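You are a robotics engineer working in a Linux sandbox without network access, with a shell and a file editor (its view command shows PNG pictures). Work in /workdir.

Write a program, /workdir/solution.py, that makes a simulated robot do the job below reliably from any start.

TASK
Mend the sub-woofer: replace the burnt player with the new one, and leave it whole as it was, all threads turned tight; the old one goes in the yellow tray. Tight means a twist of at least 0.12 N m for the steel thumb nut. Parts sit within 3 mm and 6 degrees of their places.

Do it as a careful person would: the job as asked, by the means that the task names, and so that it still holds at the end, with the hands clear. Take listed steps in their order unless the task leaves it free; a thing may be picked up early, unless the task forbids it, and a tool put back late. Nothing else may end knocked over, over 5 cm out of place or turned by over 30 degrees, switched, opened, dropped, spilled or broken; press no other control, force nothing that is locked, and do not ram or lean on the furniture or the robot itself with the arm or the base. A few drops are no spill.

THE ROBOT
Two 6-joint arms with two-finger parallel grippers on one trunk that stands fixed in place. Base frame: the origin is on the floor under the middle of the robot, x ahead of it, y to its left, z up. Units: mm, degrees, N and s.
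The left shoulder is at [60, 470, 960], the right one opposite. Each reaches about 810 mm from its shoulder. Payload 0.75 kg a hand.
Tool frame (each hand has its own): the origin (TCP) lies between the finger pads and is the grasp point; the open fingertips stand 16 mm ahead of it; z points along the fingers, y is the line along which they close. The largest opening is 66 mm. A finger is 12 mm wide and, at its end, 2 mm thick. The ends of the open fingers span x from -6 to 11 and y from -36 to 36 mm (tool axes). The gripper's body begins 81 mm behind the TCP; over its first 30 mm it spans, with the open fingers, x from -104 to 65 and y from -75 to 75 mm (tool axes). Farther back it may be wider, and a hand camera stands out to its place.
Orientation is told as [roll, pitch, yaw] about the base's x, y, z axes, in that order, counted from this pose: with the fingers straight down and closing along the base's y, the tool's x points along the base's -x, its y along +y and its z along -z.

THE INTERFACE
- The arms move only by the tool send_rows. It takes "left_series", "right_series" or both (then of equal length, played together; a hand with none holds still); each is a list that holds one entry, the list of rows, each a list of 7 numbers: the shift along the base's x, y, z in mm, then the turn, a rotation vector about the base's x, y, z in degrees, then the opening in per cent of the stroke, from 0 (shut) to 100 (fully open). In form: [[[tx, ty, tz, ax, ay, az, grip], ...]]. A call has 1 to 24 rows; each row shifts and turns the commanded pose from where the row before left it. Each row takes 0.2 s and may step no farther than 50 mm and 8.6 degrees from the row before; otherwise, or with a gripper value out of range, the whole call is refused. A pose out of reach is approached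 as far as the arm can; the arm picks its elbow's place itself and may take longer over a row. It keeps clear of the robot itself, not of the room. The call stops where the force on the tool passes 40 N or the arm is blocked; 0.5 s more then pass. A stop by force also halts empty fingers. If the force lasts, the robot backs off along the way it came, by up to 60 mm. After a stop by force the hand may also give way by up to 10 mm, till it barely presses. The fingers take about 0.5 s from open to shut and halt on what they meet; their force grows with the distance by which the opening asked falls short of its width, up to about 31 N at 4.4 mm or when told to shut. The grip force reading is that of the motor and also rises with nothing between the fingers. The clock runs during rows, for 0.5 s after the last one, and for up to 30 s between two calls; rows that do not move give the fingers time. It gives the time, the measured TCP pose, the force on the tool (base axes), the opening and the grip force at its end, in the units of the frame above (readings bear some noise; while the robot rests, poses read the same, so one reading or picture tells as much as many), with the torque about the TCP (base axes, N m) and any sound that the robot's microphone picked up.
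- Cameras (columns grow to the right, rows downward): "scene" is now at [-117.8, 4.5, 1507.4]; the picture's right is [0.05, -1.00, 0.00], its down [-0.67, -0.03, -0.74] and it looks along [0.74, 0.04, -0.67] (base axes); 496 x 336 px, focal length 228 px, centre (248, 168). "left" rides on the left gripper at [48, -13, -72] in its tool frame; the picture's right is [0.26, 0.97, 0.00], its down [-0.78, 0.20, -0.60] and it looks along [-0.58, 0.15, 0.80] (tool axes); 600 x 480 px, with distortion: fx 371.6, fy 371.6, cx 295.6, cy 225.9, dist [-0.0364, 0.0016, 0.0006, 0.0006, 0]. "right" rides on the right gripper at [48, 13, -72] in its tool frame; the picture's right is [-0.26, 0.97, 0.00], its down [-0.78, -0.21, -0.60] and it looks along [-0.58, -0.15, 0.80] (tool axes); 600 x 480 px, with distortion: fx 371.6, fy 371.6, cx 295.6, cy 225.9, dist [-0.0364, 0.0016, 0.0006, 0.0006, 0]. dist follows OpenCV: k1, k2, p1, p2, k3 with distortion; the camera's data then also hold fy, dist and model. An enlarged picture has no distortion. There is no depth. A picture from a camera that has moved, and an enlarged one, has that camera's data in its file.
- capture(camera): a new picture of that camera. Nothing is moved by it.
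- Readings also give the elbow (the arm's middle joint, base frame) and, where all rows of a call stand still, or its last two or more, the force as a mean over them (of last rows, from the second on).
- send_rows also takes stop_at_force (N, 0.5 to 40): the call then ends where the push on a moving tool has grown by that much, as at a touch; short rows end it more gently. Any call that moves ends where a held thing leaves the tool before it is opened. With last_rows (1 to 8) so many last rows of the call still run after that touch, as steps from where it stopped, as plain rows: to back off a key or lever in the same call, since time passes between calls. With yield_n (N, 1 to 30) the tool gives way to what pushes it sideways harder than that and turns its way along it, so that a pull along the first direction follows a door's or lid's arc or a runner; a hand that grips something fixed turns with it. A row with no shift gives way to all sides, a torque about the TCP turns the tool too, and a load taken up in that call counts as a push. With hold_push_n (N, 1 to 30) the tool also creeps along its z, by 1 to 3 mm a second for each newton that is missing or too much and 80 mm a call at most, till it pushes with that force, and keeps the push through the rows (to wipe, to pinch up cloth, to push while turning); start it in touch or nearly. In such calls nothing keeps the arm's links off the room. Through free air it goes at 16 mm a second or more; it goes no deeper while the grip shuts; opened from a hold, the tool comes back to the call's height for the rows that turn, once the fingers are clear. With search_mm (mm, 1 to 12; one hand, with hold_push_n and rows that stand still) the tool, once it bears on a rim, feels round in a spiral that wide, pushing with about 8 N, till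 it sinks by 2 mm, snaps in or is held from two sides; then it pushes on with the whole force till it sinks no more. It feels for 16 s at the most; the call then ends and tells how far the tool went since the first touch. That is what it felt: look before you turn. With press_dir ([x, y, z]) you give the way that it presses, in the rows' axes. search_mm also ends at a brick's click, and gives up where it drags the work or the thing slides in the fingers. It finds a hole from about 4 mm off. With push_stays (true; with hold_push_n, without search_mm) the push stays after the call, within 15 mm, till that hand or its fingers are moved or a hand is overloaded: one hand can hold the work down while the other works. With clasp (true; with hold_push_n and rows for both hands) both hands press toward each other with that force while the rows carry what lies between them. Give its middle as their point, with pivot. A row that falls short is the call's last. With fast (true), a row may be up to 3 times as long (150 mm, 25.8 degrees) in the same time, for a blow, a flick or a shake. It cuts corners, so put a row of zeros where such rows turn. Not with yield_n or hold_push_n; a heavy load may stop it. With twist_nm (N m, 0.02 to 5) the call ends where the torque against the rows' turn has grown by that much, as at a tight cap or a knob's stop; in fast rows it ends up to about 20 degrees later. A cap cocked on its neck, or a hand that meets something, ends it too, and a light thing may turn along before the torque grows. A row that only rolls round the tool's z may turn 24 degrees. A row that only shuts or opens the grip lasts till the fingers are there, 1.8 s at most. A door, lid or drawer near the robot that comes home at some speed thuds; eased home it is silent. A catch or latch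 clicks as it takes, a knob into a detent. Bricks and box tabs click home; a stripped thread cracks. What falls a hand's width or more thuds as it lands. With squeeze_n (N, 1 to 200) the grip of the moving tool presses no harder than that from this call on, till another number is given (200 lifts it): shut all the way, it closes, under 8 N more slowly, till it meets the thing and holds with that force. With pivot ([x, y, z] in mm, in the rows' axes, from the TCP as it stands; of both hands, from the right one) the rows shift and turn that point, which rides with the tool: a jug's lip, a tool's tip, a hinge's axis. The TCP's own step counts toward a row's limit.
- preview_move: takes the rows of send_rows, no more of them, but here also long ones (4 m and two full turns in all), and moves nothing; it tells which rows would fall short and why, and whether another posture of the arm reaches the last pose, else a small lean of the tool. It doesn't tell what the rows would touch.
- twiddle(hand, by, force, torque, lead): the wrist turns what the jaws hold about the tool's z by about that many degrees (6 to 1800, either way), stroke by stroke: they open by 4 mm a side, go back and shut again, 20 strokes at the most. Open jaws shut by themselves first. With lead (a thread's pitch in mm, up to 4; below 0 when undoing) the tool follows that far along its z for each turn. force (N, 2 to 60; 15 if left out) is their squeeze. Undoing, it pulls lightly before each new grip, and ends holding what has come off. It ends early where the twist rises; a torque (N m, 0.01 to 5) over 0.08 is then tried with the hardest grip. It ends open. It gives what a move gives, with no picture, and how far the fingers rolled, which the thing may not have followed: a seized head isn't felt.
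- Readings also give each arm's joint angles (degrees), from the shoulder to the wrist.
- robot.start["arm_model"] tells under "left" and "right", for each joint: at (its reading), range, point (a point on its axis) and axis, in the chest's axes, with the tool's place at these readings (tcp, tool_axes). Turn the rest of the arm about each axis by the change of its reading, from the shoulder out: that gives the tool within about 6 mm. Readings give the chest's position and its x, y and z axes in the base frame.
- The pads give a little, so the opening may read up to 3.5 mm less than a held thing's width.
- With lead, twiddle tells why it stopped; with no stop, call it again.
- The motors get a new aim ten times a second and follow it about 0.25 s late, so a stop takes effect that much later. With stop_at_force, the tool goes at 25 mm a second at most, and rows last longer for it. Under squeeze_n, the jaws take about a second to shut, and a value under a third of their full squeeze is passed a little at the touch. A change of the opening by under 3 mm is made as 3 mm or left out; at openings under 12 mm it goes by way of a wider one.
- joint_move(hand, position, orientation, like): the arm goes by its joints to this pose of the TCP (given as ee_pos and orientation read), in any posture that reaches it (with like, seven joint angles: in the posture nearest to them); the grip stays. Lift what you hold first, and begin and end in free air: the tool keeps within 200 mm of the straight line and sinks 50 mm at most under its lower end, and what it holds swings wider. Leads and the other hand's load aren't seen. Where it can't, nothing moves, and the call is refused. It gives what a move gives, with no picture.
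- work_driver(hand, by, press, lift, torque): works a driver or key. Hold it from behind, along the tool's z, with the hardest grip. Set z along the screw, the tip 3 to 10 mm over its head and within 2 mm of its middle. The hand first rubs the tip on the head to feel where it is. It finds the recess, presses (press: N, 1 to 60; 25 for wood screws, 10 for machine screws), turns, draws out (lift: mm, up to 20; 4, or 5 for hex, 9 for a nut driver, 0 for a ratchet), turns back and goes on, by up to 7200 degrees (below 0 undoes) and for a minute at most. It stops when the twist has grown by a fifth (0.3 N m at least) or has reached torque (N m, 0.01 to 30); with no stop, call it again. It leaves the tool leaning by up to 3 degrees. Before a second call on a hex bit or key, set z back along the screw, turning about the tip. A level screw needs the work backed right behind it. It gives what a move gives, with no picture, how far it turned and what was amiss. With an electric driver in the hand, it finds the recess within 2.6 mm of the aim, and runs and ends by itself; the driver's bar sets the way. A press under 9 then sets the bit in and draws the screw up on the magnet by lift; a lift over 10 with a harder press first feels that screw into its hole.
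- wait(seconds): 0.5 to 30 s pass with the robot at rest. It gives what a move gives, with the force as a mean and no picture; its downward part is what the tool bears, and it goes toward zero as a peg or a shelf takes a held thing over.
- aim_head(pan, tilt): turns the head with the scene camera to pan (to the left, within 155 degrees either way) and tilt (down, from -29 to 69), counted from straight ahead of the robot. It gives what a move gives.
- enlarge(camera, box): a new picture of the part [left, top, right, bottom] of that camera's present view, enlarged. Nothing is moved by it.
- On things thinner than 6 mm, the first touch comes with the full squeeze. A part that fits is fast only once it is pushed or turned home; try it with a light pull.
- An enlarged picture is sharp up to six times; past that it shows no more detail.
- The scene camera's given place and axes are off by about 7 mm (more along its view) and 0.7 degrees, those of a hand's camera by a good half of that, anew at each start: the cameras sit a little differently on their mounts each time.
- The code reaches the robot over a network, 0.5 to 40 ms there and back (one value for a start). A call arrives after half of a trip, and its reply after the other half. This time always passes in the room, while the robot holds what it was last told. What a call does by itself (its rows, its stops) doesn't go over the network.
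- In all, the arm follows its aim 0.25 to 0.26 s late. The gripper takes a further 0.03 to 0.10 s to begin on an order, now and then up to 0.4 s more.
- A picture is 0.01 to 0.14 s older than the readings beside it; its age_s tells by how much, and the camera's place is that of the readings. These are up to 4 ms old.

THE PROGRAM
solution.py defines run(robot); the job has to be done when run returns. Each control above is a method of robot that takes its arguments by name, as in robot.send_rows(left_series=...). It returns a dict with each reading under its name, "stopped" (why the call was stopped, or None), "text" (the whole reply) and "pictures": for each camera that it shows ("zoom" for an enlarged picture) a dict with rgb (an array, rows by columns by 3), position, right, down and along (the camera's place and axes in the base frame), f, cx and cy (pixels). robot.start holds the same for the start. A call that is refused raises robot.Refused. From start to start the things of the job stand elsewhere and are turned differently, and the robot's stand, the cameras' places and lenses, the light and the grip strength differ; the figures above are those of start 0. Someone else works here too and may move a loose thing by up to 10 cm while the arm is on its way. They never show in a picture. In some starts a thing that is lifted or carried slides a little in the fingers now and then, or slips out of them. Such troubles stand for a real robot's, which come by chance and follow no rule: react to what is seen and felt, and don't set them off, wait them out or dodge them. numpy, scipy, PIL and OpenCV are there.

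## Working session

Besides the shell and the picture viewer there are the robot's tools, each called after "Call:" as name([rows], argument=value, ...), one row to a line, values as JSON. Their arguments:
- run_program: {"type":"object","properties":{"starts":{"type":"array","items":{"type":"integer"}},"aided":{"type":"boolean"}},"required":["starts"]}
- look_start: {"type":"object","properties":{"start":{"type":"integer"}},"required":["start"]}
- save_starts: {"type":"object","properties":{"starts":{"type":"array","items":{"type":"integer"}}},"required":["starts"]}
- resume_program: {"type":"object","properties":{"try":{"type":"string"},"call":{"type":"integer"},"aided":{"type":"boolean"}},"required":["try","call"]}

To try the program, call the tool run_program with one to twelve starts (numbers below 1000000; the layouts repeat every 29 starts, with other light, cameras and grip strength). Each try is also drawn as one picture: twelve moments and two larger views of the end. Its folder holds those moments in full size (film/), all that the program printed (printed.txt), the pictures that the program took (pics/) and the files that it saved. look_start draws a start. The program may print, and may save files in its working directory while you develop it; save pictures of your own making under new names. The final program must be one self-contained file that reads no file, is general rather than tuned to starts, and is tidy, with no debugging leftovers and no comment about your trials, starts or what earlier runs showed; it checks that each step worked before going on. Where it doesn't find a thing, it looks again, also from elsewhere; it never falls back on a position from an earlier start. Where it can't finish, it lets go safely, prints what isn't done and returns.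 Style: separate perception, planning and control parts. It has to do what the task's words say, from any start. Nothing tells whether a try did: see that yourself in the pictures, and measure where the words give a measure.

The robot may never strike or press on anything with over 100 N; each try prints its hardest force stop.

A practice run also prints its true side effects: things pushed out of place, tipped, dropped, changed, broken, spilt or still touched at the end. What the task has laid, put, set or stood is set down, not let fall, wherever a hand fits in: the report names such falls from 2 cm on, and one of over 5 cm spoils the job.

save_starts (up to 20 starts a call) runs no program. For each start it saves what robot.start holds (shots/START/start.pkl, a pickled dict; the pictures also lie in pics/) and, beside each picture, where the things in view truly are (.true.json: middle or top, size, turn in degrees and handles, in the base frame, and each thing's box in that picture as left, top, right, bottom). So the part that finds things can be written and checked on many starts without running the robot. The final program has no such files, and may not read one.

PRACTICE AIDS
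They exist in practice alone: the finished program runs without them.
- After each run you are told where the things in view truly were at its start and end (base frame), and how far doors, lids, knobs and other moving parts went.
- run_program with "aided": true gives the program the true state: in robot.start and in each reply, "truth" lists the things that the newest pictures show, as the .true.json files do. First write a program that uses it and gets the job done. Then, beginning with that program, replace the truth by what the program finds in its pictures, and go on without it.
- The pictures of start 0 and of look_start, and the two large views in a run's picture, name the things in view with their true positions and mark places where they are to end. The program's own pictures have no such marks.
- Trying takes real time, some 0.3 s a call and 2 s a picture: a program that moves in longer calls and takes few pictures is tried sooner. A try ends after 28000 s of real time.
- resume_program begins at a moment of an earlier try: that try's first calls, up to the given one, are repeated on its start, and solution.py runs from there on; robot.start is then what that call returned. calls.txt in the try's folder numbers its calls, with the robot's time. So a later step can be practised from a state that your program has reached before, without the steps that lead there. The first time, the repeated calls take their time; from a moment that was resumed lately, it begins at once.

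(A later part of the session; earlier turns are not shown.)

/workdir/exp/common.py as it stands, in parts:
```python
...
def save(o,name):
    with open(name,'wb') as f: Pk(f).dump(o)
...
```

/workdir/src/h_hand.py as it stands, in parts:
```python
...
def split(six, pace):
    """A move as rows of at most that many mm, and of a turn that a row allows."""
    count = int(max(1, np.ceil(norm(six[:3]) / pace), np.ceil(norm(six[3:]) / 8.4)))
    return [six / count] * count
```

Call:
run_program(starts=[1000,1001,1003,1005,1009,1011,1013,1014,1015,1017,1018,1019])

```text
start 1000: the program ran to its end; ended at 1879 s after 1235 calls; force stops 5, the hardest at 40 N; side effects: none; picture: runs/056_start1000/film.png
truly, at the start (base frame, mm): new player middle [524.0, -43.0, 756.0], turned -144.0 degrees; sub-woofer face panel middle [545.0, 150.0, 870.0], turned -90.0 degrees; black control knob middle [469.0, 188.0, 890.0], turned -90.0 degrees; black control knob middle [505.0, 188.0, 890.0], turned -90.0 degrees; black control knob middle [541.0, 188.0, 890.0], turned -90.0 degrees; burnt player middle [515.0, 112.0, 866.0], turned -90.0 degrees; yellow tray top [382.0, -22.0, 744.0], turned 85.0 degrees; yellow tray middle [382.0, -22.0, 751.0], turned 85.0 degrees; small sub-woofer middle [545.0, 150.0, 817.0], turned -90.0 degrees
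truly, at the end (base frame, mm): new player middle [518.0, 110.0, 866.0], turned -87.0 degrees; clamp frame middle [517.0, 111.0, 861.0], turned -87.0 degrees; sub-woofer face panel middle [546.0, 149.0, 870.0], turned -87.0 degrees; black control knob middle [468.0, 183.0, 890.0], turned -88.0 degrees; black control knob middle [504.0, 185.0, 890.0], turned -89.0 degrees; black control knob middle [540.0, 187.0, 890.0], turned -87.0 degrees; burnt player middle [378.0, -25.0, 760.0], turned 175.0 degrees; yellow tray top [382.0, -22.0, 744.0], turned 85.0 degrees

start 1001: the program ran to its end; ended at 1874 s after 1210 calls; force stops 0; side effects: none; picture: runs/056_start1001/film.png
truly, at the start (base frame, mm): new player middle [553.0, -34.0, 756.0], turned 156.0 degrees; sub-woofer face panel middle [495.0, 100.0, 870.0], turned -90.0 degrees; black control knob middle [419.0, 138.0, 890.0], turned -90.0 degrees; black control knob middle [455.0, 138.0, 890.0], turned -90.0 degrees; black control knob middle [491.0, 138.0, 890.0], turned -90.0 degrees; burnt player middle [465.0, 62.0, 866.0], turned -90.0 degrees; yellow tray top [359.0, -83.0, 744.0], turned -133.0 degrees; yellow tray middle [359.0, -83.0, 751.0], turned -133.0 degrees; small sub-woofer middle [495.0, 100.0, 817.0], turned -90.0 degrees
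truly, at the end (base frame, mm): new player middle [464.0, 70.0, 866.0], turned -94.0 degrees; clamp frame middle [464.0, 70.0, 861.0], turned -94.0 degrees; sub-woofer face panel middle [497.0, 105.0, 870.0], turned -94.0 degrees; black control knob middle [424.0, 148.0, 890.0], turned -95.0 degrees; black control knob middle [459.0, 146.0, 890.0], turned -92.0 degrees; black control knob middle [495.0, 144.0, 890.0], turned -94.0 degrees; burnt player middle [359.0, -85.0, 760.0], turned 166.0 degrees; yellow tray top [359.0, -83.0, 744.0], turned -133.0 degrees; yellow audio lead middle [382.0, 653.0, 742.0]; rear right speaker middle [575.0, 475.0, 792.0], turned -90.0 degrees

start 1003: the program ran to its end; ended at 1813 s after 1136 calls; force stops 0; side effects: none; picture: runs/056_start1003/film.png
truly, at the start (base frame, mm): new player middle [301.0, 18.0, 756.0], turned -92.0 degrees; clamp frame middle [365.0, 112.0, 861.0], turned -90.0 degrees; sub-woofer face panel middle [395.0, 150.0, 870.0], turned -90.0 degrees; black control knob middle [319.0, 188.0, 890.0], turned -90.0 degrees; black control knob middle [355.0, 188.0, 890.0], turned -90.0 degrees; black control knob middle [391.0, 188.0, 890.0], turned -90.0 degrees; burnt player middle [365.0, 112.0, 866.0], turned -90.0 degrees; yellow tray top [361.0, -67.0, 744.0], turned 3.0 degrees; yellow tray middle [361.0, -67.0, 751.0], turned 3.0 degrees; small sub-woofer middle [395.0, 150.0, 817.0], turned -90.0 degrees; rear right speaker middle [475.0, 525.0, 792.0], turned -90.0 degrees; sub-woofer leaflet middle [682.0, 285.0, 873.0], turned -83.0 degrees
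truly, at the end (base frame, mm): new player middle [364.0, 110.0, 866.0], turned -90.0 degrees; clamp frame middle [364.0, 110.0, 861.0], turned -90.0 degrees; sub-woofer face panel middle [394.0, 148.0, 870.0], turned -90.0 degrees; black control knob middle [318.0, 185.0, 890.0], turned -99.0 degrees; black control knob middle [354.0, 186.0, 890.0], turned -92.0 degrees; black control knob middle [390.0, 186.0, 890.0], turned -91.0 degrees; burnt player middle [355.0, -70.0, 760.0], turned -103.0 degrees; yellow tray top [361.0, -67.0, 744.0], turned 3.0 degrees; rear right speaker middle [475.0, 525.0, 792.0], turned -90.0 degrees; front right speaker middle [475.0, 620.0, 792.0], turned -90.0 degrees; small sub-woofer middle [394.0, 148.0, 817.0], turned -90.0 degrees; yellow audio lead middle [283.0, 702.0, 742.0]

start 1005: the program ran to its end; ended at 1898 s after 1220 calls; force stops 0; side effects: none; picture: runs/056_start1005/film.png
truly, at the start (base frame, mm): new player middle [549.0, -58.0, 756.0], turned -17.0 degrees; sub-woofer face panel middle [495.0, 100.0, 870.0], turned -90.0 degrees; black control knob middle [419.0, 138.0, 890.0], turned -90.0 degrees; black control knob middle [455.0, 138.0, 890.0], turned -90.0 degrees; black control knob middle [491.0, 138.0, 890.0], turned -90.0 degrees; burnt player middle [465.0, 62.0, 866.0], turned -90.0 degrees; yellow tray top [314.0, -90.0, 744.0], turned -87.0 degrees; small sub-woofer middle [495.0, 100.0, 817.0], turned -90.0 degrees; yellow tray middle [314.0, -90.0, 751.0], turned -87.0 degrees; sub-woofer leaflet middle [727.0, 195.0, 873.0], turned -90.0 degrees; rear right speaker middle [575.0, 475.0, 792.0], turned -90.0 degrees
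truly, at the end (base frame, mm): new player middle [465.0, 69.0, 866.0], turned -92.0 degrees; clamp frame middle [465.0, 70.0, 861.0], turned -92.0 degrees; sub-woofer face panel middle [497.0, 106.0, 870.0], turned -92.0 degrees; black control knob middle [458.0, 145.0, 890.0], turned -88.0 degrees; black control knob middle [494.0, 144.0, 890.0], turned -94.0 degrees; burnt player middle [309.0, -94.0, 760.0], turned -178.0 degrees; yellow tray top [314.0, -90.0, 744.0], turned -87.0 degrees; yellow audio lead middle [383.0, 652.0, 742.0]; rear right speaker middle [575.0, 475.0, 792.0], turned -90.0 degrees

start 1009: the program ran to its end; ended at 1993 s after 1290 calls; force stops 0; side effects: none; picture: runs/056_start1009/film.png
truly, at the start (base frame, mm): new player middle [522.0, -99.0, 756.0], turned 114.0 degrees; sub-woofer face panel middle [495.0, 100.0, 870.0], turned -90.0 degrees; burnt player middle [465.0, 62.0, 866.0], turned -90.0 degrees; yellow tray top [342.0, -104.0, 744.0], turned -67.0 degrees; yellow tray middle [342.0, -104.0, 751.0], turned -67.0 degrees; small sub-woofer middle [495.0, 100.0, 817.0], turned -90.0 degrees; rear right speaker middle [575.0, 475.0, 792.0], turned -90.0 degrees
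truly, at the end (base frame, mm): new player middle [466.0, 71.0, 866.0], turned -93.0 degrees; clamp frame middle [465.0, 71.0, 861.0], turned -93.0 degrees; sub-woofer face panel middle [498.0, 106.0, 870.0], turned -93.0 degrees; black control knob middle [425.0, 149.0, 890.0], turned -94.0 degrees; black control knob middle [461.0, 147.0, 890.0], turned -94.0 degrees; black control knob middle [497.0, 145.0, 890.0], turned -94.0 degrees; burnt player middle [340.0, -106.0, 760.0], turned -157.0 degrees; yellow tray top [342.0, -104.0, 744.0], turned -67.0 degrees; yellow audio lead middle [383.0, 652.0, 742.0]; rear right speaker middle [575.0, 475.0, 792.0], turned -90.0 degrees

start 1011: the program ran to its end; ended at 1828 s after 1163 calls; force stops 0; side effects: none; picture: runs/056_start1011/film.png
truly, at the start (base frame, mm): new player middle [494.0, -19.0, 756.0], turned 13.0 degrees; sub-woofer face panel middle [495.0, 150.0, 870.0], turned -90.0 degrees; black control knob middle [419.0, 188.0, 890.0], turned -90.0 degrees; black control knob middle [455.0, 188.0, 890.0], turned -90.0 degrees; black control knob middle [491.0, 188.0, 890.0], turned -90.0 degrees; burnt player middle [465.0, 112.0, 866.0], turned -90.0 degrees; yellow tray top [387.0, -5.0, 744.0], turned -90.0 degrees; yellow tray middle [387.0, -5.0, 751.0], turned -90.0 degrees; small sub-woofer middle [495.0, 150.0, 817.0], turned -90.0 degrees
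truly, at the end (base frame, mm): new player middle [468.0, 109.0, 866.0], turned -87.0 degrees; clamp frame middle [469.0, 109.0, 861.0], turned -87.0 degrees; sub-woofer face panel middle [497.0, 148.0, 870.0], turned -88.0 degrees; black control knob middle [419.0, 182.0, 890.0], turned -88.0 degrees; black control knob middle [455.0, 184.0, 890.0], turned -90.0 degrees; black control knob middle [491.0, 186.0, 890.0], turned -112.0 degrees; burnt player middle [382.0, -4.0, 760.0], turned 179.0 degrees; yellow tray top [387.0, -5.0, 744.0], turned -90.0 degrees

start 1013: the program ran to its end; ended at 1883 s after 1186 calls; force stops 0; side effects: none; picture: runs/056_start1013/film.png
truly, at the start (base frame, mm): new player middle [542.0, -111.0, 756.0], turned 73.0 degrees; clamp frame middle [415.0, 62.0, 861.0], turned -90.0 degrees; sub-woofer face panel middle [445.0, 100.0, 870.0], turned -90.0 degrees; black control knob middle [369.0, 138.0, 890.0], turned -90.0 degrees; black control knob middle [405.0, 138.0, 890.0], turned -90.0 degrees; black control knob middle [441.0, 138.0, 890.0], turned -90.0 degrees; burnt player middle [415.0, 62.0, 866.0], turned -90.0 degrees; yellow tray top [407.0, -73.0, 744.0], turned -117.0 degrees; yellow tray middle [407.0, -73.0, 751.0], turned -117.0 degrees; small sub-woofer middle [445.0, 100.0, 817.0], turned -90.0 degrees
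truly, at the end (base frame, mm): new player middle [410.0, 72.0, 866.0], turned -96.0 degrees; clamp frame middle [410.0, 72.0, 861.0], turned -96.0 degrees; sub-woofer face panel middle [444.0, 106.0, 870.0], turned -96.0 degrees; black control knob middle [373.0, 152.0, 890.0], turned -97.0 degrees; black control knob middle [409.0, 148.0, 890.0], turned -100.0 degrees; black control knob middle [444.0, 144.0, 890.0], turned -98.0 degrees; burnt player middle [407.0, -78.0, 760.0], turned -178.0 degrees; yellow tray top [407.0, -73.0, 744.0], turned -117.0 degrees; rear right speaker middle [525.0, 475.0, 792.0], turned -90.0 degrees; yellow audio lead middle [333.0, 652.0, 742.0]; front right speaker middle [525.0, 570.0, 792.0], turned -90.0 degrees; red audio lead middle [405.0, 665.0, 743.0]

start 1014: the program ran to its end; ended at 1906 s after 1192 calls; force stops 0; side effects: none; picture: runs/056_start1014/film.png
truly, at the start (base frame, mm): new player middle [547.0, -91.0, 756.0], turned 155.0 degrees; sub-woofer face panel middle [495.0, 100.0, 870.0], turned -90.0 degrees; black control knob middle [419.0, 138.0, 890.0], turned -90.0 degrees; black control knob middle [455.0, 138.0, 890.0], turned -90.0 degrees; black control knob middle [491.0, 138.0, 890.0], turned -90.0 degrees; burnt player middle [465.0, 62.0, 866.0], turned -90.0 degrees; yellow tray top [317.0, -97.0, 744.0], turned -102.0 degrees; yellow tray middle [317.0, -97.0, 751.0], turned -102.0 degrees; small sub-woofer middle [495.0, 100.0, 817.0], turned -90.0 degrees
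truly, at the end (base frame, mm): new player middle [461.0, 75.0, 866.0], turned -95.0 degrees; clamp frame middle [462.0, 75.0, 861.0], turned -95.0 degrees; sub-woofer face panel middle [495.0, 109.0, 870.0], turned -96.0 degrees; black control knob middle [423.0, 154.0, 890.0], turned -98.0 degrees; black control knob middle [459.0, 151.0, 890.0], turned -96.0 degrees; black control knob middle [495.0, 147.0, 890.0], turned -96.0 degrees; burnt player middle [314.0, -99.0, 760.0], turned 168.0 degrees; yellow tray top [317.0, -97.0, 744.0], turned -102.0 degrees; yellow audio lead middle [383.0, 652.0, 742.0]; rear right speaker middle [575.0, 475.0, 792.0], turned -90.0 degrees

start 1015: the program ran to its end; ended at 1966 s after 1289 calls; force stops 0; side effects: none; picture: runs/056_start1015/film.png
truly, at the start (base frame, mm): new player middle [597.0, -63.0, 756.0], turned 128.0 degrees; sub-woofer face panel middle [495.0, 100.0, 870.0], turned -90.0 degrees; black control knob middle [419.0, 138.0, 890.0], turned -90.0 degrees; black control knob middle [455.0, 138.0, 890.0], turned -90.0 degrees; black control knob middle [491.0, 138.0, 890.0], turned -90.0 degrees; burnt player middle [465.0, 62.0, 866.0], turned -90.0 degrees; yellow tray top [383.0, -103.0, 744.0], turned 105.0 degrees; small sub-woofer middle [495.0, 100.0, 817.0], turned -90.0 degrees; yellow tray middle [383.0, -103.0, 751.0], turned 105.0 degrees
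truly, at the end (base frame, mm): new player middle [459.0, 74.0, 866.0], turned -96.0 degrees; clamp frame middle [459.0, 75.0, 861.0], turned -96.0 degrees; steel thumb nut middle [512.0, 69.0, 870.0], turned -143.0 degrees; sub-woofer face panel middle [493.0, 109.0, 870.0], turned -96.0 degrees; black control knob middle [422.0, 155.0, 890.0], turned -102.0 degrees; black control knob middle [457.0, 151.0, 890.0], turned -109.0 degrees; black control knob middle [493.0, 147.0, 890.0], turned -97.0 degrees; burnt player middle [379.0, -103.0, 760.0], turned -164.0 degrees; yellow tray top [383.0, -103.0, 744.0], turned 105.0 degrees; yellow audio lead middle [383.0, 652.0, 742.0]; rear right speaker middle [575.0, 475.0, 792.0], turned -90.0 degrees

start 1017: the program ran to its end; ended at 1886 s after 1224 calls; force stops 0; side effects: none; picture: runs/056_start1017/film.png
truly, at the start (base frame, mm): new player middle [457.0, -60.0, 756.0], turned -125.0 degrees; sub-woofer face panel middle [495.0, 100.0, 870.0], turned -90.0 degrees; black control knob middle [419.0, 138.0, 890.0], turned -90.0 degrees; black control knob middle [455.0, 138.0, 890.0], turned -90.0 degrees; black control knob middle [491.0, 138.0, 890.0], turned -90.0 degrees; burnt player middle [465.0, 62.0, 866.0], turned -90.0 degrees; yellow tray top [342.0, -100.0, 744.0], turned -79.0 degrees; yellow tray middle [342.0, -100.0, 751.0], turned -79.0 degrees; small sub-woofer middle [495.0, 100.0, 817.0], turned -90.0 degrees
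truly, at the end (base frame, mm): new player middle [463.0, 69.0, 866.0], turned -92.0 degrees; clamp frame middle [463.0, 70.0, 861.0], turned -92.0 degrees; sub-woofer face panel middle [495.0, 106.0, 870.0], turned -92.0 degrees; black control knob middle [421.0, 147.0, 890.0], turned -93.0 degrees; black control knob middle [457.0, 146.0, 890.0], turned -95.0 degrees; black control knob middle [493.0, 144.0, 890.0], turned -78.0 degrees; burnt player middle [340.0, -100.0, 760.0], turned -168.0 degrees; yellow tray top [342.0, -100.0, 744.0], turned -79.0 degrees; yellow audio lead middle [383.0, 652.0, 742.0]; rear right speaker middle [575.0, 475.0, 792.0], turned -90.0 degrees

start 1018: the program ran to its end; ended at 1862 s after 1185 calls; force stops 0; side effects: none; picture: runs/056_start1018/film.png
truly, at the start (base frame, mm): new player middle [504.0, 4.0, 756.0], turned -113.0 degrees; clamp frame middle [365.0, 112.0, 861.0], turned -90.0 degrees; sub-woofer face panel middle [395.0, 150.0, 870.0], turned -90.0 degrees; black control knob middle [319.0, 188.0, 890.0], turned -90.0 degrees; black control knob middle [355.0, 188.0, 890.0], turned -90.0 degrees; black control knob middle [391.0, 188.0, 890.0], turned -90.0 degrees; burnt player middle [365.0, 112.0, 866.0], turned -90.0 degrees; yellow tray top [325.0, -16.0, 744.0], turned -100.0 degrees; yellow tray middle [325.0, -16.0, 751.0], turned -100.0 degrees; small sub-woofer middle [395.0, 150.0, 817.0], turned -90.0 degrees
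truly, at the end (base frame, mm): new player middle [366.0, 110.0, 866.0], turned -90.0 degrees; clamp frame middle [365.0, 110.0, 861.0], turned -90.0 degrees; sub-woofer face panel middle [396.0, 147.0, 870.0], turned -90.0 degrees; black control knob middle [320.0, 186.0, 890.0], turned -91.0 degrees; black control knob middle [356.0, 185.0, 890.0], turned -90.0 degrees; black control knob middle [392.0, 185.0, 890.0], turned -91.0 degrees; burnt player middle [325.0, -19.0, 760.0], turned 170.0 degrees; yellow tray top [325.0, -16.0, 744.0], turned -100.0 degrees; rear right speaker middle [475.0, 525.0, 792.0], turned -90.0 degrees; front right speaker middle [475.0, 620.0, 792.0], turned -90.0 degrees; small sub-woofer middle [396.0, 147.0, 817.0], turned -90.0 degrees; yellow audio lead middle [282.0, 703.0, 742.0]

start 1019: the program ran to its end; ended at 1925 s after 1255 calls; force stops 0; side effects: none; picture: runs/056_start1019/film.png
truly, at the start (base frame, mm): new player middle [510.0, -63.0, 756.0], turned -149.0 degrees; sub-woofer face panel middle [495.0, 100.0, 870.0], turned -90.0 degrees; black control knob middle [419.0, 138.0, 890.0], turned -90.0 degrees; black control knob middle [455.0, 138.0, 890.0], turned -90.0 degrees; black control knob middle [491.0, 138.0, 890.0], turned -90.0 degrees; burnt player middle [465.0, 62.0, 866.0], turned -90.0 degrees; yellow tray top [320.0, -114.0, 744.0], turned -87.0 degrees; yellow tray middle [320.0, -114.0, 751.0], turned -87.0 degrees; small sub-woofer middle [495.0, 100.0, 817.0], turned -90.0 degrees
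truly, at the end (base frame, mm): new player middle [467.0, 71.0, 866.0], turned -94.0 degrees; clamp frame middle [467.0, 72.0, 861.0], turned -94.0 degrees; sub-woofer face panel middle [499.0, 107.0, 870.0], turned -94.0 degrees; black control knob middle [462.0, 147.0, 890.0], turned -110.0 degrees; black control knob middle [498.0, 145.0, 890.0], turned -95.0 degrees; burnt player middle [319.0, -114.0, 760.0], turned -177.0 degrees; yellow tray top [320.0, -114.0, 744.0], turned -87.0 degrees; yellow audio lead middle [383.0, 652.0, 742.0]; rear right speaker middle [575.0, 475.0, 792.0], turned -90.0 degrees
```

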